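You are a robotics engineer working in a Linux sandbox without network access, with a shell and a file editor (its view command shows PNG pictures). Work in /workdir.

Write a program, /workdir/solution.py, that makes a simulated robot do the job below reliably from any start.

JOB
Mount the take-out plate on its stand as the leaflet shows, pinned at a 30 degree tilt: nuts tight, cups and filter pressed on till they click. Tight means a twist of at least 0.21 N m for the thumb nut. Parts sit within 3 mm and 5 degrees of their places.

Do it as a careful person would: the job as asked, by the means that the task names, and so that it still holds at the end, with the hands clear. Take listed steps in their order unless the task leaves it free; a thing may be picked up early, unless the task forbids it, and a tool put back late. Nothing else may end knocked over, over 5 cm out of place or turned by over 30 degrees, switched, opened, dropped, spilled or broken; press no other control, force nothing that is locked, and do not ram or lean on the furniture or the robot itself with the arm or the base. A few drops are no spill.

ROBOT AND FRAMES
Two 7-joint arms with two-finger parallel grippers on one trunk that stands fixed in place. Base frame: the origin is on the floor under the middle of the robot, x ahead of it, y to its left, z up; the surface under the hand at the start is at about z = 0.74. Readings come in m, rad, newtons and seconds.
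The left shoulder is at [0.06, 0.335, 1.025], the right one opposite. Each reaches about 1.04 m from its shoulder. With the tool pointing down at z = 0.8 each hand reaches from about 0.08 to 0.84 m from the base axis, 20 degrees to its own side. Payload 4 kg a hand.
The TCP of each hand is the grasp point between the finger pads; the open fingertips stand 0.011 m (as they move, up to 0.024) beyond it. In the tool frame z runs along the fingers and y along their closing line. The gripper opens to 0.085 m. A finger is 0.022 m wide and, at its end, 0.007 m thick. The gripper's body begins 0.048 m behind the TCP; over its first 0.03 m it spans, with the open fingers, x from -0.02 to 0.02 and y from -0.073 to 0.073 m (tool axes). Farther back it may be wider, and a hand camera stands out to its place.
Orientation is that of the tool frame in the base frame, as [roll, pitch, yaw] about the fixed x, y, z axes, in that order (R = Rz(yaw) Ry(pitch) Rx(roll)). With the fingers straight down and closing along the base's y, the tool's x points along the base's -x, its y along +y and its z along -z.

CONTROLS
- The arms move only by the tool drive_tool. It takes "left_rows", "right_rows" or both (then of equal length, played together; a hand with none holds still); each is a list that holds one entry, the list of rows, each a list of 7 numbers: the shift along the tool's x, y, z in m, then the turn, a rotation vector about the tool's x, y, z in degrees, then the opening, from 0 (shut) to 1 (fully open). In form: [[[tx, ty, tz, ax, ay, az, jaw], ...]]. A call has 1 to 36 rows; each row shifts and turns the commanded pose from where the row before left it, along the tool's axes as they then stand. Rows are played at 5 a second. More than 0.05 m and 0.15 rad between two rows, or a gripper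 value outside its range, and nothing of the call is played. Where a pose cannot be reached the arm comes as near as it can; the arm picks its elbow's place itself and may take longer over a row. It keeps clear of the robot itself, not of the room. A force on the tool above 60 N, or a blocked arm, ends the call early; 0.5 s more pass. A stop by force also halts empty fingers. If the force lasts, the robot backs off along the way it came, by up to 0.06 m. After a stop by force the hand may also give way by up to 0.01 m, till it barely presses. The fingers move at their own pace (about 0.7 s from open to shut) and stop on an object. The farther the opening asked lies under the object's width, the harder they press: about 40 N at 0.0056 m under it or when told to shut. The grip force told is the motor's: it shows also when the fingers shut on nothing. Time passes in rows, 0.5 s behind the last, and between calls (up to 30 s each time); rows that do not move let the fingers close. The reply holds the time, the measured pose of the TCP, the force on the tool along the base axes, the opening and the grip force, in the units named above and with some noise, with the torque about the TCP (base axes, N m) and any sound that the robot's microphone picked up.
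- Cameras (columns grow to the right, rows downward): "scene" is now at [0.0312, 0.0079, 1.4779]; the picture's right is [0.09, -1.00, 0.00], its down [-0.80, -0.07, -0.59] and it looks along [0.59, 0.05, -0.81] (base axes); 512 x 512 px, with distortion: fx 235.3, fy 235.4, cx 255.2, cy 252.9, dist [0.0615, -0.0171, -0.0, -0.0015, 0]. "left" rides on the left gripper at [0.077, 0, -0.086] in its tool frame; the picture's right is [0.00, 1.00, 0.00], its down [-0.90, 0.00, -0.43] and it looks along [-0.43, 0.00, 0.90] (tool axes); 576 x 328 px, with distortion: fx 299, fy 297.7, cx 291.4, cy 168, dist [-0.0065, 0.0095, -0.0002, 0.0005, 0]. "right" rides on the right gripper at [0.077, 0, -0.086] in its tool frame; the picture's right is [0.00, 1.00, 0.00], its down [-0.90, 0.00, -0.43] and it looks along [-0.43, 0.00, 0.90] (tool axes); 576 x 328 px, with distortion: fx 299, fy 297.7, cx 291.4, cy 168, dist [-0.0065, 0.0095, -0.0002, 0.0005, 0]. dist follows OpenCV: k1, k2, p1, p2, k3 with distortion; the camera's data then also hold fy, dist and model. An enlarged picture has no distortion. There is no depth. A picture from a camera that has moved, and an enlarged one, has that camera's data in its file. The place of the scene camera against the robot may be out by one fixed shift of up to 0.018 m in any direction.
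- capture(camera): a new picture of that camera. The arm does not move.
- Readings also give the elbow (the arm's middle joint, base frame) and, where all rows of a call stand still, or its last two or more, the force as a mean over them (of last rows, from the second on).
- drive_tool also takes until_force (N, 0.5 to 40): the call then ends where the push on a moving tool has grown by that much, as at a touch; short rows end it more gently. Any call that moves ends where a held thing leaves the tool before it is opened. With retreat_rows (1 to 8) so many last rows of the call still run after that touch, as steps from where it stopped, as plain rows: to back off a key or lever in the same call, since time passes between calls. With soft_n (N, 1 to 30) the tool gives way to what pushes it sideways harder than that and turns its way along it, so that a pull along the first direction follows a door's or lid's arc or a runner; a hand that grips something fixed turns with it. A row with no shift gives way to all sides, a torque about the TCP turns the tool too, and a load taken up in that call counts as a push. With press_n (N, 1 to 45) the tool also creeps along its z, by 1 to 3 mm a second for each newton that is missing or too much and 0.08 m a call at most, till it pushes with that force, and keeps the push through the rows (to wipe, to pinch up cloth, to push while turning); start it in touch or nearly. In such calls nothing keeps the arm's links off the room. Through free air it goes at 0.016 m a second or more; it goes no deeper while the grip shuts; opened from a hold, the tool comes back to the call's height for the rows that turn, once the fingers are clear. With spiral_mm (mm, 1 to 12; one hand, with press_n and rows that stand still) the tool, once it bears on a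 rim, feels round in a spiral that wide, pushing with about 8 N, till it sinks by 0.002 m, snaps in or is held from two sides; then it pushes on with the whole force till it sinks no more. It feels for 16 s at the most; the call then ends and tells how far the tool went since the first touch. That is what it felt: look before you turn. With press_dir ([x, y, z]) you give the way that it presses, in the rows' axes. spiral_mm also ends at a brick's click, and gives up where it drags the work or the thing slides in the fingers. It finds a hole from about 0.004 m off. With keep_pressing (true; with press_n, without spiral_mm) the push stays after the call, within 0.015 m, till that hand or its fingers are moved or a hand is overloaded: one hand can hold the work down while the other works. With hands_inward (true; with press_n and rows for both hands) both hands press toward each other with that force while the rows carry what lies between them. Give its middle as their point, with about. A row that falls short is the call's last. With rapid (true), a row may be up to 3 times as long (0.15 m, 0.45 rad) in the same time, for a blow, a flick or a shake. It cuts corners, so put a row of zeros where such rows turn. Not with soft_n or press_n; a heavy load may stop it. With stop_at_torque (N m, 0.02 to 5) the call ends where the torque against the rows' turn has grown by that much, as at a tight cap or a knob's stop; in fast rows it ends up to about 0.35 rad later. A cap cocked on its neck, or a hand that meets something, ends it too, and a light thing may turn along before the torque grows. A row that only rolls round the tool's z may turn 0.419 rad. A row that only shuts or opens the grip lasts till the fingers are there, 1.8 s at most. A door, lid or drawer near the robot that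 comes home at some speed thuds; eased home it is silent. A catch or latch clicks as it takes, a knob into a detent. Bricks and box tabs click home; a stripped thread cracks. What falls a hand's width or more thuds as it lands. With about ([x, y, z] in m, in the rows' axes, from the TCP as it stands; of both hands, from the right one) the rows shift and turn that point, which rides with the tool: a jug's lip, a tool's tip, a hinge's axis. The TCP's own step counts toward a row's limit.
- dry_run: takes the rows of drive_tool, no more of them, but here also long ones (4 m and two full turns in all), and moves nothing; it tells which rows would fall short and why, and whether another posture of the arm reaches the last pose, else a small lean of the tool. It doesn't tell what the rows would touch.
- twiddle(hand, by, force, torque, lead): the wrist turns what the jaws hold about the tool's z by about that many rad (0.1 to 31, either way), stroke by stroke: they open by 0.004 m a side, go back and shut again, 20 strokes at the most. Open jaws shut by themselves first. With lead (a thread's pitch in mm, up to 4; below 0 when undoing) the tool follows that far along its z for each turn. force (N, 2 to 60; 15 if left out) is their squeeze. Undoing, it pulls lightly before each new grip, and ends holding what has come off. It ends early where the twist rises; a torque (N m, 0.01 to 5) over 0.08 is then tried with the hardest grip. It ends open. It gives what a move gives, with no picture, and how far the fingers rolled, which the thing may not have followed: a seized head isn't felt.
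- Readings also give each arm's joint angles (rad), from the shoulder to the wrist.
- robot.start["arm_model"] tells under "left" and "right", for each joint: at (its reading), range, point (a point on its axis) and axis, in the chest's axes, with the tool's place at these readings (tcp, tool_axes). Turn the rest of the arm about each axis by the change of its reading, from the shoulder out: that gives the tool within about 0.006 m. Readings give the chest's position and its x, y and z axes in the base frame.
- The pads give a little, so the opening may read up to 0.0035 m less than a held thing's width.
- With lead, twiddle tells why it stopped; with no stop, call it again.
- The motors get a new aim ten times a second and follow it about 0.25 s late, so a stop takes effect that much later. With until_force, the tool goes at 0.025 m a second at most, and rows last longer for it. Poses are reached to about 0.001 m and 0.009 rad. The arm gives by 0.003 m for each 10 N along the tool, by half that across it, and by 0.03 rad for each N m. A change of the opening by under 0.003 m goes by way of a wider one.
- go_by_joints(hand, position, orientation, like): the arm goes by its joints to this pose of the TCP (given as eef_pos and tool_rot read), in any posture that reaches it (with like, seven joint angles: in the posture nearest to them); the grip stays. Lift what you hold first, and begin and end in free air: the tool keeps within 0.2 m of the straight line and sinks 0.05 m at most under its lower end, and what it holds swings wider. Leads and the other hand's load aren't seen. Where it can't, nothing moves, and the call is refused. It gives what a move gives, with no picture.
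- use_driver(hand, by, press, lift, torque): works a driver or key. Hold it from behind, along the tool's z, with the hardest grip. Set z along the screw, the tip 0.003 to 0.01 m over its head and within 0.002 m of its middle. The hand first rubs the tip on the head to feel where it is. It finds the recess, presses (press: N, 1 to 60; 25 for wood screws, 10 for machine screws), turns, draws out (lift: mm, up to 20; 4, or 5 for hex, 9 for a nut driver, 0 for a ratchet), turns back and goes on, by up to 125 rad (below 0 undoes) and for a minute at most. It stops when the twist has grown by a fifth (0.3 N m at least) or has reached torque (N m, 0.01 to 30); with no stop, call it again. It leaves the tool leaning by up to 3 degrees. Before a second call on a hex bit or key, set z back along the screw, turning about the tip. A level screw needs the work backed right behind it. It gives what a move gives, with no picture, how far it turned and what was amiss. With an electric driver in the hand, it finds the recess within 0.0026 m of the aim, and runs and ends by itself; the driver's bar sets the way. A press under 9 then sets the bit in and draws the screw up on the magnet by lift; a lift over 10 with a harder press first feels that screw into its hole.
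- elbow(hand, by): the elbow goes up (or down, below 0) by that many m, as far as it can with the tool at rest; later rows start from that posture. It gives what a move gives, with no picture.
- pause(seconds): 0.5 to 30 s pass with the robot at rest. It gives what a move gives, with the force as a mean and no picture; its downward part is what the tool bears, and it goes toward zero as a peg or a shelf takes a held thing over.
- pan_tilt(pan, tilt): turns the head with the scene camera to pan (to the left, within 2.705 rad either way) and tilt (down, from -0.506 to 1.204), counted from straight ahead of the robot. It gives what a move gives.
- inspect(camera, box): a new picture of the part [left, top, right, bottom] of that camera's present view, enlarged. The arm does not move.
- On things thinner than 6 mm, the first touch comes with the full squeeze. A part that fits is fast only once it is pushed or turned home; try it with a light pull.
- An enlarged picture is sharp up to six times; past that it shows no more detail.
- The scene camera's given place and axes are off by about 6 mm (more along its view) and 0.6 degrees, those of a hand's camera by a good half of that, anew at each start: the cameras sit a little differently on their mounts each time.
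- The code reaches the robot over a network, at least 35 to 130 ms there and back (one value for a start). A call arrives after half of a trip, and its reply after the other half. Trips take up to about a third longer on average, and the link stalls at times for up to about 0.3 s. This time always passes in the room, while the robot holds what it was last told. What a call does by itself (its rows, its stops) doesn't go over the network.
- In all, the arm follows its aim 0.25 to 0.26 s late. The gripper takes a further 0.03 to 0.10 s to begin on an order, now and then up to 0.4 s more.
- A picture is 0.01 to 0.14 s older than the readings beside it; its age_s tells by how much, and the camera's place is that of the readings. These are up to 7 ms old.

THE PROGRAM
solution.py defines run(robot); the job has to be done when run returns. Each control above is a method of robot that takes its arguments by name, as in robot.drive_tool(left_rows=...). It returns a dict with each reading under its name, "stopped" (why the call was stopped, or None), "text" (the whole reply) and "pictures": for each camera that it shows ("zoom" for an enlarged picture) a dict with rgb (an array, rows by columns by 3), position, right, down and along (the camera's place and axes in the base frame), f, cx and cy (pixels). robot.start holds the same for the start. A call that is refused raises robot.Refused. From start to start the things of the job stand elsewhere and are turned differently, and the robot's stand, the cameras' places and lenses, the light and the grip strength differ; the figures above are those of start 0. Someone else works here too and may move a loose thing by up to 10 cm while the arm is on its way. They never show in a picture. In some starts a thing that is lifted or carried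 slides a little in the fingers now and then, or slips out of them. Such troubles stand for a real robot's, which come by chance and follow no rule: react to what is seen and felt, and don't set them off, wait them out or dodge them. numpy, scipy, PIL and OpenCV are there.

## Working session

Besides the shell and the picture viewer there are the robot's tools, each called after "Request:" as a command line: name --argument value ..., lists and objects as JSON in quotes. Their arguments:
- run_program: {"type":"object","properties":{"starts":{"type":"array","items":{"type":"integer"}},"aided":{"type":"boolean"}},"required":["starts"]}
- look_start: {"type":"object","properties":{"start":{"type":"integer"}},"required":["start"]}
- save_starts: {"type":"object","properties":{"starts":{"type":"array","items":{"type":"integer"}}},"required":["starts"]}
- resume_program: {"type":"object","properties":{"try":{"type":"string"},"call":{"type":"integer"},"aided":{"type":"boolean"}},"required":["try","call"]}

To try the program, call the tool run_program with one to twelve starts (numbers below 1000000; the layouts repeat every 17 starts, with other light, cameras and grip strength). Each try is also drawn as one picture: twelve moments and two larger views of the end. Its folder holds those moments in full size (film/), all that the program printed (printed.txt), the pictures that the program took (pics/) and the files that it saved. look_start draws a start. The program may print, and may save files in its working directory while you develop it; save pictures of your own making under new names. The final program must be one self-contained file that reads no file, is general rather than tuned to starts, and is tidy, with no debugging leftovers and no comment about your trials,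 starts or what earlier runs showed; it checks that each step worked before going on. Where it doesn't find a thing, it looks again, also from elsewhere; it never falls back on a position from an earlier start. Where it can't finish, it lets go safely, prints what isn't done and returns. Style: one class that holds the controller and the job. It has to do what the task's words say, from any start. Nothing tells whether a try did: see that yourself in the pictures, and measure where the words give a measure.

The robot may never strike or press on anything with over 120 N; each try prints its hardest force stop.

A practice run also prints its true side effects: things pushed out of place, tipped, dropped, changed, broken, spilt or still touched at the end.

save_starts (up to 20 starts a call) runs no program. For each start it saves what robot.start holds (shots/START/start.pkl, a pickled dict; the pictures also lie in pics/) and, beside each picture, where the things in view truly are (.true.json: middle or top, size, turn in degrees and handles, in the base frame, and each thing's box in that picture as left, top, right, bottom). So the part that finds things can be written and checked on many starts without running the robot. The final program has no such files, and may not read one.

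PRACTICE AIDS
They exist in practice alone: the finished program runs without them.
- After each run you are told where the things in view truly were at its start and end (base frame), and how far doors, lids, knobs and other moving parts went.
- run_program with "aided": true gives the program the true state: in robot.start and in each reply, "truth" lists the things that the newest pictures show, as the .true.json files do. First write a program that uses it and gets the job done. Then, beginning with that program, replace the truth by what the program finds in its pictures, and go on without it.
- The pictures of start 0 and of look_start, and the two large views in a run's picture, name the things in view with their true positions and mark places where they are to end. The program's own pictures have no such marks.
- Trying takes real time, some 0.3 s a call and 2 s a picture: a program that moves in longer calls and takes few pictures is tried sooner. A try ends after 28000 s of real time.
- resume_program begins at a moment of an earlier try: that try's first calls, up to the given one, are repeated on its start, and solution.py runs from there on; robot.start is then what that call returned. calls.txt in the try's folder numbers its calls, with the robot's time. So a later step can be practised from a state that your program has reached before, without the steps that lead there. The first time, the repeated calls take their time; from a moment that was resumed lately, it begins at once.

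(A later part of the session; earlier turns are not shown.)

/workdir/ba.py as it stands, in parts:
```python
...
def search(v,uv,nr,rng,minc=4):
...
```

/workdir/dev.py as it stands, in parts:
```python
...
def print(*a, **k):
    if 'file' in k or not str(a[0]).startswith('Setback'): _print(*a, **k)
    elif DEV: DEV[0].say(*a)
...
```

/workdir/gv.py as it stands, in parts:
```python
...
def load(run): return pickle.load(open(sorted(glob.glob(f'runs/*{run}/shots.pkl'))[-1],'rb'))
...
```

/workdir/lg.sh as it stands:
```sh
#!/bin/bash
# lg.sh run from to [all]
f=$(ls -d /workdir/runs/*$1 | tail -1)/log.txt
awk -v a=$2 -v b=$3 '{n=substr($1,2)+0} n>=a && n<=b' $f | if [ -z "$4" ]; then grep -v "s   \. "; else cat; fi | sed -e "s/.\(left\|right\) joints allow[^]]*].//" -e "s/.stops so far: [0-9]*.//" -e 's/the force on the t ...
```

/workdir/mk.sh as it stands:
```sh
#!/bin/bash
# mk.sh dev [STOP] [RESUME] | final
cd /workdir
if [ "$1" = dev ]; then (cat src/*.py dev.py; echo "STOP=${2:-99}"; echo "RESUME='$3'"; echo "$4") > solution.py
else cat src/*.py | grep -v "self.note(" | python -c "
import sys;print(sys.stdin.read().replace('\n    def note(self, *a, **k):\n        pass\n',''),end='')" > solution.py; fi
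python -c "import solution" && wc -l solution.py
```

Request:
run_program --starts '[300,301,302,303,304,305,306,307,308,309,310,311]'

```text
start 300: the program ran to its end; ended at 1264 s after 440 calls; force stops 0; side effects: none; picture: runs/037_start300/film.png
truly, at the start (base frame, m): take-out plate middle [0.495, 0.302, 0.763], turned -83.0 degrees; locating dowel middle [0.458, -0.087, 0.757], turned 164.0 degrees; locating dowel middle [0.583, -0.413, 0.757], turned 42.0 degrees; index pin middle [0.457, -0.185, 0.75], turned 148.0 degrees; bellows cup middle [0.577, 0.491, 0.753], turned -74.0 degrees; bellows cup middle [0.639, 0.466, 0.753], turned -41.0 degrees; bellows cup middle [0.555, 0.329, 0.753], turned 19.0 degrees; bellows cup middle [0.78, 0.326, 0.75], turned 59.0 degrees; bellows cup middle [0.633, 0.27, 0.763], turned -139.0 degrees; bellows cup middle [0.727, 0.159, 0.753], turned -4.0 degrees; thumb nut middle [0.535, -0.284, 0.748], turned -52.0 degrees; thumb nut middle [0.756, -0.41, 0.748], turned 40.0 degrees; vacuum filter middle [0.438, -0.313, 0.754], turned 79.0 degrees; plate rest middle [0.484, 0.325, 0.746], turned -72.0 degrees; cup board middle [0.655, 0.32, 0.749], turned -90.0 degrees; tilt cradle middle [0.6, 0.002, 0.833], turned to -0.0 degrees (shut 0.0, open 60.0)
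truly, at the end (base frame, m): take-out plate middle [0.596, 0.0, 0.841], turned -90.0 degrees; locating dowel middle [0.598, -0.073, 0.837], turned 75.0 degrees; index pin middle [0.552, -0.169, 0.807], turned 3.0 degrees; bellows cup middle [0.589, -0.103, 0.853], turned -76.0 degrees; bellows cup middle [0.619, 0.103, 0.871], turned -157.0 degrees; bellows cup middle [0.558, 0.102, 0.836], turned -54.0 degrees; bellows cup middle [0.619, -0.103, 0.871], turned 109.0 degrees; bellows cup middle [0.588, 0.103, 0.853], turned 126.0 degrees; bellows cup middle [0.558, -0.103, 0.836], turned -3.0 degrees; thumb nut middle [0.594, 0.042, 0.846], turned 5.0 degrees; thumb nut middle [0.594, -0.042, 0.846], turned 101.0 degrees; vacuum filter middle [0.588, 0.0, 0.854], turned 146.0 degrees
truly, parts that move: tilt cradle turns from 0 (shut) to 60 (open) degrees: -0 at the start, -0 to 30.1 on the way, 30 at the end
The plate is mounted.

start 301: the program ran to its end; ended at 1251 s after 416 calls; force stops 0; side effects: none; picture: runs/037_start301/film.png
truly, at the start (base frame, m): take-out plate middle [0.389, 0.317, 0.763], turned -101.0 degrees; locating dowel middle [0.7, -0.33, 0.757], turned 3.0 degrees; locating dowel middle [0.648, -0.019, 0.757], turned 23.0 degrees; index pin middle [0.427, -0.184, 0.75], turned -146.0 degrees; bellows cup middle [0.488, 0.374, 0.75], turned -83.0 degrees; bellows cup middle [0.573, 0.509, 0.75], turned 167.0 degrees; bellows cup middle [0.564, 0.355, 0.763], turned 159.0 degrees; bellows cup middle [0.705, 0.322, 0.753], turned -117.0 degrees; bellows cup middle [0.576, 0.287, 0.763], turned 13.0 degrees; bellows cup middle [0.709, 0.25, 0.753], turned -46.0 degrees; thumb nut middle [0.601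, -0.15, 0.748], turned -108.0 degrees; thumb nut middle [0.499, -0.443, 0.748], turned 178.0 degrees; vacuum filter middle [0.465, -0.349, 0.754], turned -55.0 degrees; tilt cradle middle [0.55, 0.052, 0.833], turned to -0.0 degrees (shut 0.0, open 60.0); dowel holder middle [0.61, -0.3, 0.752], turned -90.0 degrees; plate rest middle [0.405, 0.297, 0.746], turned -91.0 degrees
truly, at the end (base frame, m): take-out plate middle [0.546, 0.049, 0.841], turned 90.0 degrees; locating dowel middle [0.548, -0.023, 0.837], turned -163.0 degrees; locating dowel middle [0.548, 0.123, 0.837], turned 84.0 degrees; index pin middle [0.502, -0.119, 0.807], turned 144.0 degrees; bellows cup middle [0.538, 0.152, 0.853], turned 170.0 degrees; bellows cup middle [0.569, -0.053, 0.871], turned 153.0 degrees; bellows cup middle [0.508, 0.152, 0.836], turned 83.0 degrees; bellows cup middle [0.539, -0.054, 0.853], turned -114.0 degrees; bellows cup middle [0.569, 0.152, 0.871], turned -64.0 degrees; bellows cup middle [0.508, -0.054, 0.836], turned -96.0 degrees; thumb nut middle [0.544, 0.092, 0.846], turned -68.0 degrees; thumb nut middle [0.544, 0.008, 0.846], turned -97.0 degrees; vacuum filter middle [0.538, 0.049, 0.854], turned 17.0 degrees
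truly, parts that move: tilt cradle turns from 0 (shut) to 60 (open) degrees: -0 at the start, -0 to 30.1 on the way, 30 at the end
The plate is mounted.

start 302: the program ran to its end; ended at 1488 s after 542 calls; force stops 0; side effects: none; picture: runs/037_start302/film.png
truly, at the start (base frame, m): take-out plate middle [0.666, -0.113, 0.763], turned -136.0 degrees; locating dowel middle [0.536, -0.602, 0.757], turned 120.0 degrees; locating dowel middle [0.49, -0.661, 0.757], turned -50.0 degrees; index pin middle [0.31, -0.596, 0.75], turned 125.0 degrees; bellows cup middle [0.791, -0.103, 0.753], turned 42.0 degrees; bellows cup middle [0.893, -0.403, 0.753], turned 56.0 degrees; bellows cup middle [0.773, -0.178, 0.753], turned -60.0 degrees; bellows cup middle [0.865, -0.382, 0.75], turned 40.0 degrees; bellows cup middle [0.672, -0.27, 0.753], turned -43.0 degrees; bellows cup middle [0.775, -0.358, 0.763], turned 38.0 degrees; thumb nut middle [0.204, -0.551, 0.748], turned -70.0 degrees; thumb nut middle [0.071, -0.674, 0.748], turned 123.0 degrees; tilt cradle middle [0.532, -0.459, 0.833], turned to -0.0 degrees (shut 0.0, open 60.0); plate rest middle [0.666, -0.113, 0.746], turned -136.0 degrees; dowel holder middle [0.325, -0.75, 0.752], turned -135.0 degrees; leaflet middle [0.771, -0.67, 0.873], turned -131.0 degrees
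truly, at the end (base frame, m): take-out plate middle [0.527, -0.457, 0.841], turned -135.0 degrees; locating dowel middle [0.477, -0.51, 0.837], turned -123.0 degrees; locating dowel middle [0.581, -0.407, 0.837], turned -49.0 degrees; index pin middle [0.377, -0.545, 0.807], turned 100.0 degrees; bellows cup middle [0.574, -0.357, 0.836], turned 112.0 degrees; bellows cup middle [0.617, -0.4, 0.871], turned -167.0 degrees; bellows cup middle [0.595, -0.379, 0.853], turned 32.0 degrees; bellows cup middle [0.471, -0.546, 0.871], turned 126.0 degrees; bellows cup middle [0.449, -0.524, 0.853], turned -160.0 degrees; bellows cup middle [0.428, -0.503, 0.836], turned -114.0 degrees; thumb nut middle [0.556, -0.426, 0.846], turned 45.0 degrees; thumb nut middle [0.496, -0.485, 0.846], turned -113.0 degrees; vacuum filter middle [0.522, -0.451, 0.854], turned -80.0 degrees; dowel holder middle [0.325, -0.75, 0.752], turned -135.0 degrees
truly, parts that move: tilt cradle turns from 0 (shut) to 60 (open) degrees: -0 at the start, -0 to 30.2 on the way, 30 at the end
Setback: no loose thumb nut is to be seen.
The plate is mounted.

start 303: the program ran to its end; ended at 1310 s after 480 calls; force stops 0; side effects: none; picture: runs/037_start303/film.png
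truly, at the start (base frame, m): take-out plate middle [0.231, 0.601, 0.763], turned -39.0 degrees; locating dowel middle [0.455, 0.363, 0.757], turned -155.0 degrees; locating dowel middle [0.781, 0.275, 0.757], turned 59.0 degrees; bellows cup middle [0.249, 0.747, 0.753], turned 56.0 degrees; bellows cup middle [0.319, 0.831, 0.753], turned 124.0 degrees; bellows cup middle [0.339, 0.621, 0.753], turned 140.0 degrees; bellows cup middle [0.436, 0.828, 0.753], turned -27.0 degrees; bellows cup middle [0.572, 0.576, 0.753], turned -145.0 degrees; bellows cup middle [0.506, 0.653, 0.753], turned 51.0 degrees; thumb nut middle [0.798, 0.102, 0.748], turned 163.0 degrees; thumb nut middle [1.003, 0.203, 0.748], turned 21.0 degrees; vacuum filter middle [0.905, 0.093, 0.754], turned -69.0 degrees; tilt cradle middle [0.565, 0.426, 0.833], turned to -0.0 degrees (shut 0.0, open 60.0); plate rest middle [0.231, 0.601, 0.746], turned -39.0 degrees; cup board middle [0.378, 0.689, 0.749], turned -45.0 degrees
truly, at the end (base frame, m): take-out plate middle [0.563, 0.421, 0.841], turned 135.0 degrees; locating dowel middle [0.616, 0.371, 0.837], turned -72.0 degrees; index pin middle [0.651, 0.271, 0.807], turned 52.0 degrees; bellows cup middle [0.485, 0.489, 0.853], turned -64.0 degrees; bellows cup middle [0.61, 0.321, 0.836], turned -12.0 degrees; bellows cup middle [0.507, 0.51, 0.871], turned 89.0 degrees; bellows cup middle [0.652, 0.364, 0.871], turned -97.0 degrees; bellows cup middle [0.464, 0.467, 0.836], turned 165.0 degrees; bellows cup middle [0.631, 0.343, 0.853], turned 1.0 degrees; thumb nut middle [0.532, 0.45, 0.846], turned -38.0 degrees; thumb nut middle [0.591, 0.39, 0.846], turned -101.0 degrees; vacuum filter middle [0.558, 0.415, 0.854], turned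 127.0 degrees; plate rest middle [0.231, 0.601, 0.746], turned -39.0 degrees; cup board middle [0.378, 0.689, 0.749], turned -45.0 degrees
truly, parts that move: tilt cradle turns from 0 (shut) to 60 (open) degrees: -0 at the start, -0 to 30.2 on the way, 30 at the end
Setback: the thumb nut slipped out of the fingers.
Setback: the cup is no longer where it was.
The plate is mounted.

start 304: the program ran to its end; ended at 1126 s after 413 calls; force stops 0; side effects: tp nut1 on the floor; picture: runs/037_start304/film.png
truly, at the start (base frame, m): take-out plate middle [0.47, 0.32, 0.763], turned -83.0 degrees; locating dowel middle [0.656, -0.228, 0.757], turned 36.0 degrees; locating dowel middle [0.581, -0.331, 0.757], turned 11.0 degrees; index pin middle [0.497, -0.254, 0.75], turned -166.0 degrees; bellows cup middle [0.721, 0.465, 0.753], turned 35.0 degrees; bellows cup middle [0.645, 0.444, 0.753], turned 151.0 degrees; bellows cup middle [0.568, 0.36, 0.753], turned -166.0 degrees; bellows cup middle [0.664, 0.372, 0.763], turned 91.0 degrees; bellows cup middle [0.596, 0.302, 0.763], turned -6.0 degrees; bellows cup middle [0.727, 0.193, 0.753], turned -46.0 degrees; thumb nut middle [0.486, -0.193, 0.748], turned -96.0 degrees; thumb nut middle [0.59, -0.396, 0.748], turned -130.0 degrees; vacuum filter middle [0.471, -0.374, 0.754], turned -176.0 degrees; plate rest middle [0.47, 0.32, 0.746], turned -83.0 degrees; tilt cradle middle [0.6, 0.002, 0.833], turned to -0.0 degrees (shut 0.0, open 60.0); cup board middle [0.655, 0.32, 0.749], turned -90.0 degrees
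truly, at the end (base frame, m): take-out plate middle [0.596, -0.001, 0.841], turned -90.0 degrees; locating dowel middle [0.581, -0.331, 0.757], turned 11.0 degrees; index pin middle [0.552, -0.169, 0.807], turned 145.0 degrees; bellows cup middle [0.721, 0.465, 0.753], turned 35.0 degrees; bellows cup middle [0.645, 0.444, 0.753], turned 151.0 degrees; bellows cup middle [0.568, 0.36, 0.753], turned -166.0 degrees; bellows cup middle [0.664, 0.372, 0.763], turned 91.0 degrees; bellows cup middle [0.596, 0.302, 0.763], turned -6.0 degrees; bellows cup middle [0.727, 0.193, 0.753], turned -46.0 degrees; thumb nut middle [0.594, 0.042, 0.846], turned -143.0 degrees; thumb nut middle [-1.278, -1.736, 0.014], turned -121.0 degrees; vacuum filter middle [0.471, -0.374, 0.754], turned -176.0 degrees
truly, parts that move: tilt cradle turns from 0 (shut) to 60 (open) degrees: -0 at the start, -0 to 30 on the way, 30 at the end
Setback: the thumb nut slipped out of the fingers.
Setback: no loose thumb nut is to be seen.
Setback: no loose thumb nut is to be seen.
Setback: no loose thumb nut is to be seen.
Setback: no loose thumb nut is to be seen.
Setback: no loose thumb nut is to be seen.
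Setback: no loose thumb nut is to be seen.
Setback: no loose thumb nut is to be seen.
Setback: no loose thumb nut is to be seen.
Setback: no loose thumb nut is to be seen.
Setback: no loose thumb nut is to be seen.
Setback: no loose thumb nut is to be seen.
The job is not done: no loose thumb nut is to be seen. Parts not fitted: right thumb nut, left dowel, right dowel, filter, middle left cup, front left cup, rear left cup, middle right cup, front right cup, rear right cup.

start 305: the program ran to its end; ended at 3408 s after 1157 calls; force stops 0; side effects: none; picture: runs/037_start305/film.png
truly, at the start (base frame, m): take-out plate middle [0.457, 0.283, 0.763], turned -92.0 degrees; locating dowel middle [0.576, -0.3, 0.757], turned -2.0 degrees; locating dowel middle [0.646, -0.255, 0.757], turned -153.0 degrees; index pin middle [0.53, -0.211, 0.75], turned 151.0 degrees; bellows cup middle [0.694, 0.445, 0.753], turned -61.0 degrees; bellows cup middle [0.881, 0.382, 0.753], turned -119.0 degrees; bellows cup middle [0.586, 0.269, 0.763], turned -77.0 degrees; bellows cup middle [0.588, 0.342, 0.763], turned 18.0 degrees; bellows cup middle [0.599, 0.21, 0.763], turned -77.0 degrees; bellows cup middle [0.707, 0.223, 0.75], turned 111.0 degrees; thumb nut middle [0.568, -0.373, 0.748], turned -180.0 degrees; thumb nut middle [0.6, -0.424, 0.748], turned -117.0 degrees; vacuum filter middle [0.487, -0.417, 0.754], turned 49.0 degrees; tilt cradle middle [0.6, 0.002, 0.833], turned to -0.0 degrees (shut 0.0, open 60.0); dowel holder middle [0.66, -0.35, 0.752], turned -90.0 degrees; plate rest middle [0.457, 0.283, 0.746], turned -92.0 degrees
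truly, at the end (base frame, m): take-out plate middle [0.596, -0.001, 0.841], turned -90.0 degrees; index pin middle [0.552, -0.17, 0.807], turned 7.0 degrees; bellows cup middle [0.589, -0.104, 0.853], turned -94.0 degrees; bellows cup middle [0.558, -0.104, 0.836], turned 66.0 degrees; bellows cup middle [0.558, 0.102, 0.836], turned 175.0 degrees; bellows cup middle [0.619, 0.102, 0.871], turned 0.0 degrees; bellows cup middle [0.589, 0.102, 0.853], turned -164.0 degrees; bellows cup middle [0.586, 0.094, 0.764], turned -35.0 degrees; thumb nut middle [0.594, 0.042, 0.846], turned -114.0 degrees; thumb nut middle [0.594, -0.042, 0.846], turned -77.0 degrees; vacuum filter middle [0.588, -0.001, 0.854], turned 134.0 degrees
truly, parts that move: tilt cradle turns from 0 (shut) to 60 (open) degrees: -0 at the start, -0 to 30.2 on the way, 30.1 at the end
Setback: the cup slipped out of the fingers.
Setback: no loose cup is to be seen.
Setback: no loose cup is to be seen.
Setback: no loose cup is to be seen.
Setback: no hand gets there.
Setback: no loose cup is to be seen.
Setback: no loose cup is to be seen.
Setback: no loose cup is to be seen.
Setback: no loose cup is to be seen.
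Setback: no loose cup is to be seen.
Setback: no hand gets there.
Setback: no loose cup is to be seen.
Setback: no loose cup is to be seen.
The job is not done: no loose cup is to be seen. Parts not fitted: rear right cup.

start 306: the program ran to its end; ended at 1391 s after 485 calls; force stops 0; side effects: none; picture: runs/037_start306/film.png
truly, at the start (base frame, m): take-out plate middle [0.491, 0.375, 0.763], turned 102.0 degrees; locating dowel middle [0.439, -0.393, 0.757], turned 22.0 degrees; locating dowel middle [0.72, -0.21, 0.757], turned -126.0 degrees; index pin middle [0.507, -0.297, 0.75], turned 154.0 degrees; bellows cup middle [0.623, 0.387, 0.763], turned -90.0 degrees; bellows cup middle [0.734, 0.405, 0.75], turned 96.0 degrees; bellows cup middle [0.655, 0.307, 0.763], turned 101.0 degrees; bellows cup middle [0.808, 0.243, 0.753], turned 85.0 degrees; bellows cup middle [0.602, 0.225, 0.75], turned 9.0 degrees; bellows cup middle [0.693, 0.19, 0.753], turned 159.0 degrees; thumb nut middle [0.614, -0.265, 0.748], turned 172.0 degrees; thumb nut middle [0.726, -0.449, 0.748], turned -11.0 degrees; vacuum filter middle [0.541, -0.426, 0.754], turned -138.0 degrees; plate rest middle [0.504, 0.343, 0.746], turned -90.0 degrees; tilt cradle middle [0.6, 0.002, 0.833], turned to -0.0 degrees (shut 0.0, open 60.0); cup board middle [0.653, 0.327, 0.749], turned -90.0 degrees
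truly, at the end (base frame, m): take-out plate middle [0.596, 0.0, 0.841], turned 90.0 degrees; locating dowel middle [0.598, -0.073, 0.837], turned -10.0 degrees; index pin middle [0.552, -0.169, 0.807], turned 8.0 degrees; bellows cup middle [0.588, 0.103, 0.853], turned -180.0 degrees; bellows cup middle [0.558, 0.103, 0.836], turned 155.0 degrees; bellows cup middle [0.619, 0.103, 0.871], turned -136.0 degrees; bellows cup middle [0.558, -0.103, 0.836], turned -39.0 degrees; bellows cup middle [0.619, -0.103, 0.871], turned -26.0 degrees; bellows cup middle [0.589, -0.103, 0.853], turned 140.0 degrees; thumb nut middle [0.594, 0.042, 0.846], turned -129.0 degrees; thumb nut middle [0.594, -0.042, 0.846], turned 55.0 degrees; vacuum filter middle [0.588, 0.0, 0.854], turned -52.0 degrees
truly, parts that move: tilt cradle turns from 0 (shut) to 60 (open) degrees: -0 at the start, -0 to 30.2 on the way, 30 at the end
The plate is mounted.

start 307: the program ran to its end; ended at 1640 s after 467 calls; force stops 0; side effects: none; picture: runs/037_start307/film.png
truly, at the start (base frame, m): take-out plate middle [0.393, 0.389, 0.762], turned 91.0 degrees; locating dowel middle [0.678, -0.211, 0.757], turned -74.0 degrees; locating dowel middle [0.538, -0.253, 0.757], turned 62.0 degrees; index pin middle [0.435, -0.26, 0.75], turned -174.0 degrees; bellows cup middle [0.61, 0.477, 0.753], turned 99.0 degrees; bellows cup middle [0.673, 0.427, 0.753], turned 40.0 degrees; bellows cup middle [0.52, 0.375, 0.753], turned -139.0 degrees; bellows cup middle [0.689, 0.354, 0.753], turned 176.0 degrees; bellows cup middle [0.517, 0.284, 0.753], turned 125.0 degrees; bellows cup middle [0.635, 0.26, 0.763], turned -90.0 degrees; thumb nut middle [0.482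, -0.392, 0.748], turned -78.0 degrees; thumb nut middle [0.597, -0.477, 0.748], turned 10.0 degrees; vacuum filter middle [0.447, -0.445, 0.754], turned -91.0 degrees; tilt cradle middle [0.55, 0.002, 0.833], turned to -0.0 degrees (shut 0.0, open 60.0); dowel holder middle [0.61, -0.35, 0.752], turned -90.0 degrees; plate rest middle [0.435, 0.33, 0.746], turned -90.0 degrees
truly, at the end (base frame, m): take-out plate middle [0.546, -0.001, 0.841], turned -90.0 degrees; locating dowel middle [0.548, -0.073, 0.837], turned 132.0 degrees; index pin middle [0.502, -0.169, 0.807], turned 145.0 degrees; bellows cup middle [0.569, 0.103, 0.871], turned 112.0 degrees; bellows cup middle [0.539, -0.104, 0.853], turned 41.0 degrees; bellows cup middle [0.539, 0.102, 0.853], turned 103.0 degrees; bellows cup middle [0.508, -0.104, 0.836], turned 159.0 degrees; bellows cup middle [0.508, 0.102, 0.836], turned 23.0 degrees; bellows cup middle [0.569, -0.104, 0.871], turned -86.0 degrees; thumb nut middle [0.544, 0.042, 0.846], turned -5.0 degrees; thumb nut middle [0.544, -0.042, 0.846], turned 79.0 degrees; vacuum filter middle [0.538, -0.001, 0.854], turned -1.0 degrees
truly, parts that move: tilt cradle turns from 0 (shut) to 60 (open) degrees: -0 at the start, -0 to 30.1 on the way, 30 at the end
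The plate is mounted.

start 308: the program ran to its end; ended at 1302 s after 467 calls; force stops 0; side effects: none; picture: runs/037_start308/film.png
truly, at the start (base frame, m): take-out plate middle [0.607, -0.17, 0.763], turned -134.0 degrees; locating dowel middle [0.29, -0.888, 0.757], turned -179.0 degrees; index pin middle [0.319, -0.603, 0.75], turned 145.0 degrees; bellows cup middle [0.783, -0.13, 0.753], turned 14.0 degrees; bellows cup middle [0.797, -0.285, 0.763], turned 154.0 degrees; bellows cup middle [0.699, -0.428, 0.753], turned 52.0 degrees; bellows cup middle [0.823, -0.499, 0.753], turned 87.0 degrees; bellows cup middle [0.664, -0.454, 0.753], turned -15.0 degrees; bellows cup middle [0.726, -0.393, 0.763], turned 36.0 degrees; thumb nut middle [0.385, -0.743, 0.748], turned 145.0 degrees; vacuum filter middle [0.149, -0.603, 0.754], turned -122.0 degrees; tilt cradle middle [0.496, -0.494, 0.833], turned to -0.0 degrees (shut 0.0, open 60.0)
truly, at the end (base frame, m): take-out plate middle [0.492, -0.492, 0.841], turned -135.0 degrees; locating dowel middle [0.442, -0.545, 0.837], turned -151.0 degrees; locating dowel middle [0.546, -0.442, 0.837], turned 59.0 degrees; index pin middle [0.342, -0.581, 0.807], turned 102.0 degrees; bellows cup middle [0.539, -0.392, 0.836], turned 85.0 degrees; bellows cup middle [0.56, -0.414, 0.853], turned -131.0 degrees; bellows cup middle [0.582, -0.435, 0.871], turned -88.0 degrees; bellows cup middle [0.393, -0.538, 0.836], turned -70.0 degrees; bellows cup middle [0.414, -0.559, 0.853], turned 76.0 degrees; bellows cup middle [0.436, -0.581, 0.871], turned 108.0 degrees; thumb nut middle [0.461, -0.52, 0.846], turned -119.0 degrees; thumb nut middle [0.52, -0.461, 0.846], turned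 28.0 degrees; vacuum filter middle [0.487, -0.486, 0.854], turned -30.0 degrees; dowel holder middle [0.29, -0.785, 0.752], turned -135.0 degrees
truly, parts that move: tilt cradle turns from 0 (shut) to 60 (open) degrees: -0 at the start, -0 to 30.2 on the way, 29.9 at the end
Setback: no loose plate is to be seen.
The plate is mounted.

start 309: the program ran to its end; ended at 1305 s after 465 calls; force stops 0; side effects: none; picture: runs/037_start309/film.png
truly, at the start (base frame, m): take-out plate middle [0.38, 0.374, 0.763], turned -100.0 degrees; locating dowel middle [0.493, -0.359, 0.757], turned 63.0 degrees; locating dowel middle [0.607, -0.209, 0.757], turned -7.0 degrees; index pin middle [0.338, -0.241, 0.75], turned -157.0 degrees; bellows cup middle [0.479, 0.405, 0.753], turned -20.0 degrees; bellows cup middle [0.567, 0.432, 0.753], turned -91.0 degrees; bellows cup middle [0.53, 0.301, 0.763], turned 8.0 degrees; bellows cup middle [0.679, 0.328, 0.753], turned -169.0 degrees; bellows cup middle [0.432, 0.207, 0.753], turned 90.0 degrees; bellows cup middle [0.732, 0.272, 0.753], turned 52.0 degrees; thumb nut middle [0.504, -0.243, 0.748], turned -177.0 degrees; thumb nut middle [0.404, -0.443, 0.748], turned 21.0 degrees; vacuum filter middle [0.319, -0.412, 0.754], turned -132.0 degrees; cup board middle [0.555, 0.32, 0.749], turned -90.0 degrees; plate rest middle [0.38, 0.374, 0.746], turned -100.0 degrees; tilt cradle middle [0.5, 0.002, 0.833], turned to -0.0 degrees (shut 0.0, open 60.0)
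truly, at the end (base frame, m): take-out plate middle [0.496, -0.001, 0.841], turned -90.0 degrees; locating dowel middle [0.498, -0.073, 0.837], turned -77.0 degrees; index pin middle [0.452, -0.169, 0.807], turned 144.0 degrees; bellows cup middle [0.489, 0.102, 0.853], turned -138.0 degrees; bellows cup middle [0.458, 0.102, 0.836], turned 178.0 degrees; bellows cup middle [0.519, 0.102, 0.871], turned 42.0 degrees; bellows cup middle [0.458, -0.104, 0.836], turned 85.0 degrees; bellows cup middle [0.489, -0.104, 0.853], turned 78.0 degrees; bellows cup middle [0.519, -0.103, 0.871], turned -42.0 degrees; thumb nut middle [0.494, 0.042, 0.846], turned -118.0 degrees; thumb nut middle [0.494, -0.042, 0.846], turned 112.0 degrees; vacuum filter middle [0.488, -0.001, 0.854], turned -130.0 degrees
truly, parts that move: tilt cradle turns from 0 (shut) to 60 (open) degrees: -0 at the start, -0 to 30.2 on the way, 30 at the end
Setback: the filter slipped out of the fingers.
Setback: the filter slipped out of the fingers.
The plate is mounted.

start 310: the program ran to its end; ended at 1348 s after 476 calls; force stops 0; side effects: none; picture: runs/037_start310/film.png
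truly, at the start (base frame, m): take-out plate middle [0.359, 0.328, 0.763], turned -93.0 degrees; locating dowel middle [0.644, -0.245, 0.757], turned -136.0 degrees; locating dowel middle [0.402, -0.21, 0.757], turned 129.0 degrees; index pin middle [0.439, -0.222, 0.75], turned -171.0 degrees; bellows cup middle [0.54, 0.427, 0.763], turned -102.0 degrees; bellows cup middle [0.719, 0.416, 0.753], turned 23.0 degrees; bellows cup middle [0.552, 0.323, 0.763], turned -130.0 degrees; bellows cup middle [0.606, 0.335, 0.763], turned -84.0 degrees; bellows cup middle [0.487, 0.299, 0.763], turned 151.0 degrees; bellows cup middle [0.595, 0.22, 0.753], turned 157.0 degrees; thumb nut middle [0.56, -0.135, 0.748], turned -102.0 degrees; thumb nut middle [0.584, -0.405, 0.748], turned -92.0 degrees; vacuum filter middle [0.477, -0.399, 0.754], turned 8.0 degrees; dowel holder middle [0.56, -0.3, 0.752], turned -90.0 degrees; tilt cradle middle [0.5, 0.052, 0.833], turned to -0.0 degrees (shut 0.0, open 60.0); cup board middle [0.557, 0.362, 0.749], turned -102.0 degrees
truly, at the end (base frame, m): take-out plate middle [0.496, 0.049, 0.841], turned -90.0 degrees; locating dowel middle [0.498, -0.023, 0.837], turned -18.0 degrees; index pin middle [0.452, -0.119, 0.807], turned 145.0 degrees; bellows cup middle [0.489, -0.053, 0.853], turned 168.0 degrees; bellows cup middle [0.519, -0.054, 0.871], turned -70.0 degrees; bellows cup middle [0.458, 0.152, 0.836], turned 168.0 degrees; bellows cup middle [0.519, 0.153, 0.871], turned 0.0 degrees; bellows cup middle [0.488, 0.152, 0.853], turned 54.0 degrees; bellows cup middle [0.458, -0.054, 0.836], turned 112.0 degrees; thumb nut middle [0.494, 0.092, 0.846], turned 19.0 degrees; thumb nut middle [0.494, 0.008, 0.846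], turned -39.0 degrees; vacuum filter middle [0.488, 0.049, 0.854], turned 97.0 degrees
truly, parts that move: tilt cradle turns from 0 (shut) to 60 (open) degrees: -0 at the start, -0 to 30.1 on the way, 30 at the end
Setback: the thumb nut slipped out of the fingers.
Setback: the cup slipped out of the fingers.
The plate is mounted.

start 311: the program ran to its end; ended at 1281 s after 462 calls; force stops 0; side effects: none; picture: runs/037_start311/film.png
truly, at the start (base frame, m): take-out plate middle [0.16, 0.605, 0.763], turned -21.0 degrees; locating dowel middle [0.477, 0.295, 0.757], turned 136.0 degrees; index pin middle [0.658, 0.286, 0.75], turned -91.0 degrees; bellows cup middle [0.308, 0.635, 0.753], turned -170.0 degrees; bellows cup middle [0.335, 0.738, 0.763], turned 92.0 degrees; bellows cup middle [0.361, 0.555, 0.753], turned -71.0 degrees; bellows cup middle [0.526, 0.711, 0.753], turned 172.0 degrees; thumb nut middle [0.693, 0.206, 0.748], turned 26.0 degrees; thumb nut middle [0.918, 0.232, 0.748], turned 151.0 degrees; vacuum filter middle [0.744, 0.098, 0.754], turned -161.0 degrees; tilt cradle middle [0.529, 0.461, 0.833], turned to -0.0 degrees (shut 0.0, open 60.0); cup board middle [0.343, 0.725, 0.749], turned -45.0 degrees; plate rest middle [0.168, 0.623, 0.746], turned -35.0 degrees; leaflet middle [0.779, 0.558, 0.873], turned -58.0 degrees
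truly, at the end (base frame, m): take-out plate middle [0.528, 0.456, 0.841], turned -45.0 degrees; locating dowel middle [0.581, 0.407, 0.837], turned -134.0 degrees; index pin middle [0.616, 0.306, 0.807], turned -165.0 degrees; bellows cup middle [0.45, 0.524, 0.853], turned 131.0 degrees; bellows cup middle [0.617, 0.399, 0.871], turned -80.0 degrees; bellows cup middle [0.428, 0.502, 0.836], turned 117.0 degrees; bellows cup middle [0.471, 0.545, 0.871], turned -11.0 degrees; bellows cup middle [0.596, 0.378, 0.853], turned -82.0 degrees; bellows cup middle [0.574, 0.357, 0.836], turned 71.0 degrees; thumb nut middle [0.556, 0.426, 0.846], turned -42.0 degrees; thumb nut middle [0.496, 0.485, 0.846], turned 156.0 degrees; vacuum filter middle [0.523, 0.451, 0.854], turned 83.0 degrees; plate rest middle [0.168, 0.622, 0.746], turned -35.0 degrees; cup board middle [0.343, 0.725, 0.749], turned -45.0 degrees
truly, parts that move: tilt cradle turns from 0 (shut) to 60 (open) degrees: -0 at the start, -0 to 30.2 on the way, 30 at the end
The plate is mounted.
```

View /workdir/runs/037_start305/film.png

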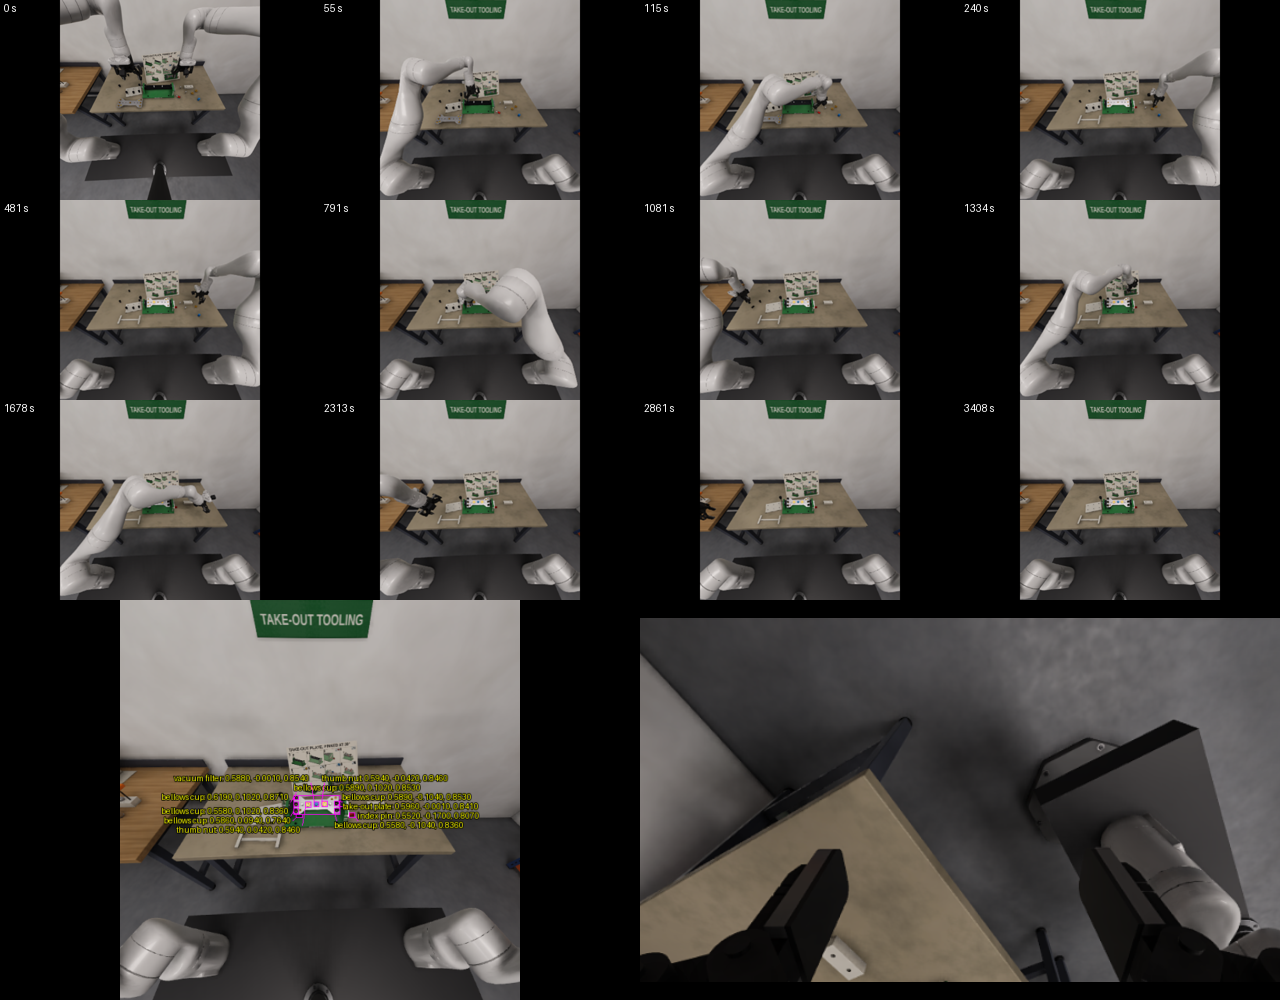

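```bash
cd /workdir; ls runs/037_start304 runs/037_start304/pics | head -20; for r in runs/0[23]*/log.txt; do grep -H -A2 "! .*slipped" $r | grep -v Setback | sed -e 's/runs.//; s/.log.txt//; s/ slipped out of the fingers//; s/array//g; s/  */ /g' | sed -e 's/\] \[.*None//' | cut -c1-140 | grep "! " ; done | awk '{$2="";$3="";$4=""; print}' | wc -l
```

```text
runs/037_start304:
calls.txt
film
film.png
pics
printed.txt
solution.py

runs/037_start304/pics:
000_left.json
000_left.png
000_right.json
000_right.png
000_scene.json
000_scene.png
005_scene.json
005_scene.png
009_right.json
009_right.png
012_right.json
35
```

```bash
cd /workdir && cat > slips.py <<'EOF'
import re,glob,sys
for f in sorted(glob.glob('runs/*/log.txt')):
    if int(f[5:8])<int(sys.argv[1]): continue
    L=open(f).read().split('\n')
    for i,l in enumerate(L):
        m=re.search(r'! (\w+) the (.*) slipped out of the fingers S \[([^]]*)\]',l)
        if m:
            lost=[x for x in L[i:i+4] if 'LOST' in x]
            prev=[x for x in L[max(0,i-6):i] if '  . ' in x][-1]
            t0=int(re.search(r'(\d+)s',prev)[1]); t1=int(re.search(r'(\d+)s',l)[1])
            p=[round(float(v)) for v in m[3].split()]
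            ends=[([round(float(v)) for v in a.split(',')],int(b)) for a,b in re.findall(r'array\(\[([^]]*)\]\), (\d+)',lost[0])] if lost else None
            if ends and m[2]=='cup': ends=sorted(ends,key=lambda e:(e[1]<45,abs(e[0][0]-p[0])+abs(e[0][1]-p[1])))[:1]
            elif ends: ends=sorted(ends,key=lambda e:(abs(e[0][0]-p[0])+abs(e[0][1]-p[1])))[:1]
            print(f[5:8],f[14:-8],m[2][-5:],p,t1-t0,'s ->',ends)
EOF
python slips.py 20; python - <<'EOF'
import json,glob
for st in (304,305):
    L=open(f'/workdir/runs/037_start{st}/calls.txt').read().split('\n')
    if st==304: print(' | '.join(L[125:160]))
EOF
```

```text
026 31 dowel [-130, -24, 58] 1 s -> [([-118, 43, 7], 90)]
026 31 dowel [193, 519, 86] 3 s -> [([292, 546, 7], 90)]
026 31 ilter [-123, -251, 88] 6 s -> [([-164, -222, 11], 90)]
026 31 cup [-90, 182, 137] 5 s -> [([-17, 193, 10], 90)]
027 106 cup [-75, 103, 165] 6 s -> [([-441, 122, -681], 180)]
027 107 plate [-26, 1, 140] 3 s -> []
027 114 b nut [-121, -120, 70] 5 s -> [([-38, -222, 8], 0)]
027 114 dowel [-26, -471, 90] 3 s -> [([-52, -561, 7], 90)]
027 114 dowel [32, -560, 53] 2 s -> [([52, -550, 18], 1)]
027 114 dowel [-71, -502, 91] 2 s -> [([36, -468, 7], 90)]
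027 114 dowel [27, -528, 89] 3 s -> [([38, -506, 7], 90)]
028 114 b nut [-51, -493, 90] 2 s -> [([-72, -547, 8], 180)]
028 114 cup [-114, -135, 101] 7 s -> [([-132, -90, 10], 90)]
028 121 b nut [-32, -25, 117] 2 s -> []
028 127 ilter [-68, 2, 100] 6 s -> [([-117, -118, 11], 90)]
028 135 cup [-117, -83, 107] 1 s -> [([-174, -73, 10], 90)]
032 121 cup [-91, -65, 108] 7 s -> [([-130, 96, 10], 90)]
032 121 cup [-121, -49, 80] 4 s -> [([-106, -41, 10], 90)]
032 124 b nut [-120, -109, 68] 3 s -> [([-56, -193, 8], 180)]
032 124 b nut [-160, -310, 90] 2 s -> [([-160, -309, 8], 0)]
032 138 cup [-32, 264, 159] 3 s -> [([29, 294, 20], 90)]
033 200 cup [-40, 220, 115] 4 s -> [([25, 277, 13], 180)]
033 201 b nut [-70, -279, 90] 1 s -> [([-104, -250, 8], 180)]
033 201 b nut [-106, 84, 105] 4 s -> [([-143, 228, 8], 180)]
033 201 b nut [-45, 43, 176] 6 s -> [([-143, 228, 8], 180)]
033 204 b nut [-117, -200, 70] 2 s -> [([-108, -162, 8], 180)]
033 204 dowel [-50, -72, 180] 6 s -> [([-114, -93, 7], 90)]
033 204 ilter [-60, -426, 92] 2 s -> [([1, -493, 11], 92)]
033 204 cup [-119, -48, 100] 8 s -> [([-155, -95, 10], 90)]
033 207 plate [-121, 122, 70] 4 s -> [([-114, 208, 24], 2)]
033 211 b nut [-52, -42, 166] 6 s -> [([-41, -48, 22], 180)]
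033 211 cup [30, 268, 106] 2 s -> [([158, 339, 10], 90)]
034 207 plate [-40, -31, 165] 6 s -> [([-104, 1, 23], 13)]
035 202 plate [-42, -34, 162] 7 s -> []
035 202 plate [-44, 32, 158] 3 s -> [([-105, 28, 25], 12)]
126 438.0 s drive_tool | 127 464.3 s twiddle | 128 465.1 s drive_tool | 129 476.2 s twiddle | 130 477.0 s drive_tool | 131 478.4 s drive_tool | 132 478.4 s inspect | 133 480.8 s go_by_joints | 134 482.9 s go_by_joints | 135 484.1 s drive_tool | 136 484.2 s capture | 137 484.3 s inspect | 138 487.6 s go_by_joints | 139 487.7 s capture | 140 487.9 s inspect | 141 492.6 s go_by_joints | 142 496.0 s go_by_joints | 143 497.2 s drive_tool | 144 500.7 s go_by_joints | 145 500.8 s inspect | 146 502.0 s drive_tool | 147 504.2 s drive_tool | 148 505.2 s drive_tool | 149 507.0 s drive_tool | 150 513.3 s drive_tool | 151 514.6 s drive_tool | 152 519.6 s go_by_joints | 153 521.0 s drive_tool | 154 521.1 s capture | 155 522.9 s go_by_joints | 156 523.0 s capture | 157 525.5 s go_by_joints | 158 525.7 s capture | 159 527.7 s go_by_joints | 160 527.8 s capture
```

```bash
cd /workdir && python - <<'EOF'
import json,glob,numpy as np,re
j=json.load(open(glob.glob('runs/037_start304/pics/154_*.json')[0])); print('304 looked at',np.round(1000*(np.array(j['position'])+.212*np.array(j['along'])))-(600,0,740))
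L=[l.split() for l in open('runs/037_start305/calls.txt')]
L=[l for l in L if l and l[0].isdigit()]
print(' | '.join(' '.join([l[0],l[1],l[3][:5]]) for l in L[392:430]))
EOF
./mk.sh dev 9
```

```text
1804 solution.pyTraceback (most recent call last):
  File "<stdin>", line 2, in <module>
IndexError: list index out of range
```

Request:
run_program --starts '[305,308,302]' --aided true

```text
start 305: the program ran to its end; ended at 736 s after 178 calls; force stops 0; side effects: none; picture: runs/038_start305/film.png
truly, at the start (base frame, m): take-out plate middle [0.457, 0.283, 0.763], turned -92.0 degrees; locating dowel middle [0.576, -0.3, 0.757], turned -2.0 degrees; locating dowel middle [0.646, -0.255, 0.757], turned -153.0 degrees; index pin middle [0.53, -0.211, 0.75], turned 151.0 degrees; bellows cup middle [0.694, 0.445, 0.753], turned -61.0 degrees; bellows cup middle [0.881, 0.382, 0.753], turned -119.0 degrees; bellows cup middle [0.586, 0.269, 0.763], turned -77.0 degrees; bellows cup middle [0.588, 0.342, 0.763], turned 18.0 degrees; bellows cup middle [0.599, 0.21, 0.763], turned -77.0 degrees; bellows cup middle [0.707, 0.223, 0.75], turned 111.0 degrees; thumb nut middle [0.568, -0.373, 0.748], turned -180.0 degrees; thumb nut middle [0.6, -0.424, 0.748], turned -117.0 degrees; vacuum filter middle [0.487, -0.417, 0.754], turned 49.0 degrees; tilt cradle middle [0.6, 0.002, 0.833], turned to -0.0 degrees (shut 0.0, open 60.0); dowel holder middle [0.66, -0.35, 0.752], turned -90.0 degrees; plate rest middle [0.457, 0.283, 0.746], turned -92.0 degrees
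truly, at the end (base frame, m): take-out plate middle [0.596, -0.001, 0.841], turned -90.0 degrees; locating dowel middle [0.576, -0.3, 0.757], turned -2.0 degrees; locating dowel middle [0.646, -0.255, 0.757], turned -153.0 degrees; index pin middle [0.552, -0.169, 0.807], turned 8.0 degrees; bellows cup middle [0.694, 0.445, 0.753], turned -61.0 degrees; bellows cup middle [0.881, 0.382, 0.753], turned -119.0 degrees; bellows cup middle [0.586, 0.269, 0.763], turned -77.0 degrees; bellows cup middle [0.588, 0.342, 0.763], turned 18.0 degrees; bellows cup middle [0.599, 0.21, 0.763], turned -77.0 degrees; bellows cup middle [0.707, 0.223, 0.75], turned 111.0 degrees; thumb nut middle [0.594, 0.042, 0.846], turned -113.0 degrees; thumb nut middle [0.594, -0.042, 0.846], turned -78.0 degrees; vacuum filter middle [0.487, -0.417, 0.754], turned 49.0 degrees
truly, parts that move: tilt cradle turns from 0 (shut) to 60 (open) degrees: -0 at the start, -0 to 30.1 on the way, 30 at the end
The plate is mounted.

start 308: the program ran to its end; ended at 771 s after 188 calls; force stops 0; side effects: none; picture: runs/038_start308/film.png
truly, at the start (base frame, m): take-out plate middle [0.607, -0.17, 0.763], turned -134.0 degrees; locating dowel middle [0.29, -0.888, 0.757], turned -179.0 degrees; index pin middle [0.319, -0.603, 0.75], turned 145.0 degrees; bellows cup middle [0.783, -0.13, 0.753], turned 14.0 degrees; bellows cup middle [0.797, -0.285, 0.763], turned 154.0 degrees; bellows cup middle [0.699, -0.428, 0.753], turned 52.0 degrees; bellows cup middle [0.823, -0.499, 0.753], turned 87.0 degrees; bellows cup middle [0.664, -0.454, 0.753], turned -15.0 degrees; bellows cup middle [0.726, -0.393, 0.763], turned 36.0 degrees; thumb nut middle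 [0.385, -0.743, 0.748], turned 145.0 degrees; vacuum filter middle [0.149, -0.603, 0.754], turned -122.0 degrees; tilt cradle middle [0.496, -0.494, 0.833], turned to -0.0 degrees (shut 0.0, open 60.0)
truly, at the end (base frame, m): take-out plate middle [0.492, -0.492, 0.841], turned -135.0 degrees; index pin middle [0.341, -0.581, 0.807], turned 99.0 degrees; bellows cup middle [0.783, -0.13, 0.753], turned 14.0 degrees; bellows cup middle [0.797, -0.285, 0.763], turned 154.0 degrees; bellows cup middle [0.699, -0.428, 0.753], turned 52.0 degrees; bellows cup middle [0.823, -0.499, 0.753], turned 87.0 degrees; bellows cup middle [0.664, -0.454, 0.753], turned -15.0 degrees; bellows cup middle [0.726, -0.393, 0.763], turned 36.0 degrees; thumb nut middle [0.52, -0.461, 0.846], turned -130.0 degrees; thumb nut middle [0.461, -0.52, 0.846], turned 52.0 degrees; vacuum filter middle [0.149, -0.603, 0.754], turned -122.0 degrees; dowel holder middle [0.29, -0.785, 0.752], turned -135.0 degrees
truly, parts that move: tilt cradle turns from 0 (shut) to 60 (open) degrees: -0 at the start, -0 to 30 on the way, 30 at the end
The plate is mounted.

start 302: the program ran to its end; ended at 855 s after 221 calls; force stops 0; side effects: none; picture: runs/038_start302/film.png
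truly, at the start (base frame, m): take-out plate middle [0.666, -0.113, 0.763], turned -136.0 degrees; locating dowel middle [0.536, -0.602, 0.757], turned 120.0 degrees; locating dowel middle [0.49, -0.661, 0.757], turned -50.0 degrees; index pin middle [0.31, -0.596, 0.75], turned 125.0 degrees; bellows cup middle [0.791, -0.103, 0.753], turned 42.0 degrees; bellows cup middle [0.893, -0.403, 0.753], turned 56.0 degrees; bellows cup middle [0.773, -0.178, 0.753], turned -60.0 degrees; bellows cup middle [0.865, -0.382, 0.75], turned 40.0 degrees; bellows cup middle [0.672, -0.27, 0.753], turned -43.0 degrees; bellows cup middle [0.775, -0.358, 0.763], turned 38.0 degrees; thumb nut middle [0.204, -0.551, 0.748], turned -70.0 degrees; thumb nut middle [0.071, -0.674, 0.748], turned 123.0 degrees; tilt cradle middle [0.532, -0.459, 0.833], turned to -0.0 degrees (shut 0.0, open 60.0); plate rest middle [0.666, -0.113, 0.746], turned -136.0 degrees; dowel holder middle [0.325, -0.75, 0.752], turned -135.0 degrees; leaflet middle [0.771, -0.67, 0.873], turned -131.0 degrees
truly, at the end (base frame, m): take-out plate middle [0.528, -0.456, 0.841], turned -135.0 degrees; locating dowel middle [0.536, -0.602, 0.757], turned 120.0 degrees; locating dowel middle [0.49, -0.661, 0.757], turned -50.0 degrees; index pin middle [0.377, -0.546, 0.807], turned 99.0 degrees; bellows cup middle [0.791, -0.103, 0.753], turned 42.0 degrees; bellows cup middle [0.893, -0.403, 0.753], turned 56.0 degrees; bellows cup middle [0.773, -0.178, 0.753], turned -60.0 degrees; bellows cup middle [0.865, -0.382, 0.75], turned 40.0 degrees; bellows cup middle [0.672, -0.27, 0.753], turned -43.0 degrees; bellows cup middle [0.775, -0.358, 0.763], turned 38.0 degrees; thumb nut middle [0.556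, -0.426, 0.846], turned 58.0 degrees; thumb nut middle [0.496, -0.485, 0.846], turned -68.0 degrees; vacuum filter middle [0.213, -0.639, 0.754], turned 73.0 degrees; dowel holder middle [0.325, -0.75, 0.752], turned -135.0 degrees
truly, parts that move: tilt cradle turns from 0 (shut) to 60 (open) degrees: -0 at the start, -0 to 30 on the way, 30 at the end
The plate is mounted.
```

```bash
cd /workdir && for s in 308 302; do echo == $s; ./lg.sh 038_start$s 0 2000 | grep "examine\|Setback" | cut -c1-150 ; done
```

```text
== 308
#47 117s examine index pin S [-47.2 -201. 10.] tilt 90.0 score 0.78 err [0.4 -1.4 0.] truetilt 90 
#77 176s examine plate S [-150.7 309.7 22.7] tilt 0.4 score 0.88 err [-0.1 0.3 -0.3] truetilt 0 
#99 215s examine thumb nut S [97.3 -252.8 8.5] tilt 0.1 score 1.11 err [0.1 -0.1 0.5] truetilt 0 
#150 510s examine thumb nut S [24.7 -435. 8.5] tilt 0.1 score 1.09 err [0.1 0.2 0.5] truetilt 0 
== 302
#47 128s examine index pin S [-58.8 -252.7 10.] tilt 90.0 score 0.76 err [-0.1 -0.6 0.] truetilt 90 
#91 208s examine plate S [-149.6 340.9 22.8] tilt 0.3 score 0.93 err [-0.2 0. -0.2] truetilt 0 
#113 253s examine thumb nut S [-166.4 -295.7 8.5] tilt 0.1 score 0.88 err [-0.6 0.2 0.5] truetilt 0 
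#133 295s examine thumb nut S [-39.5 -459.8 8.5] tilt 0.0 score 0.94 err [-0.1 0.5 0.5] truetilt 0 
#177 574s examine thumb nut S [-173.7 -476.2 8.5] tilt 0.0 score 1.02 err [-0.4 0.8 0.5] truetilt 0 
```

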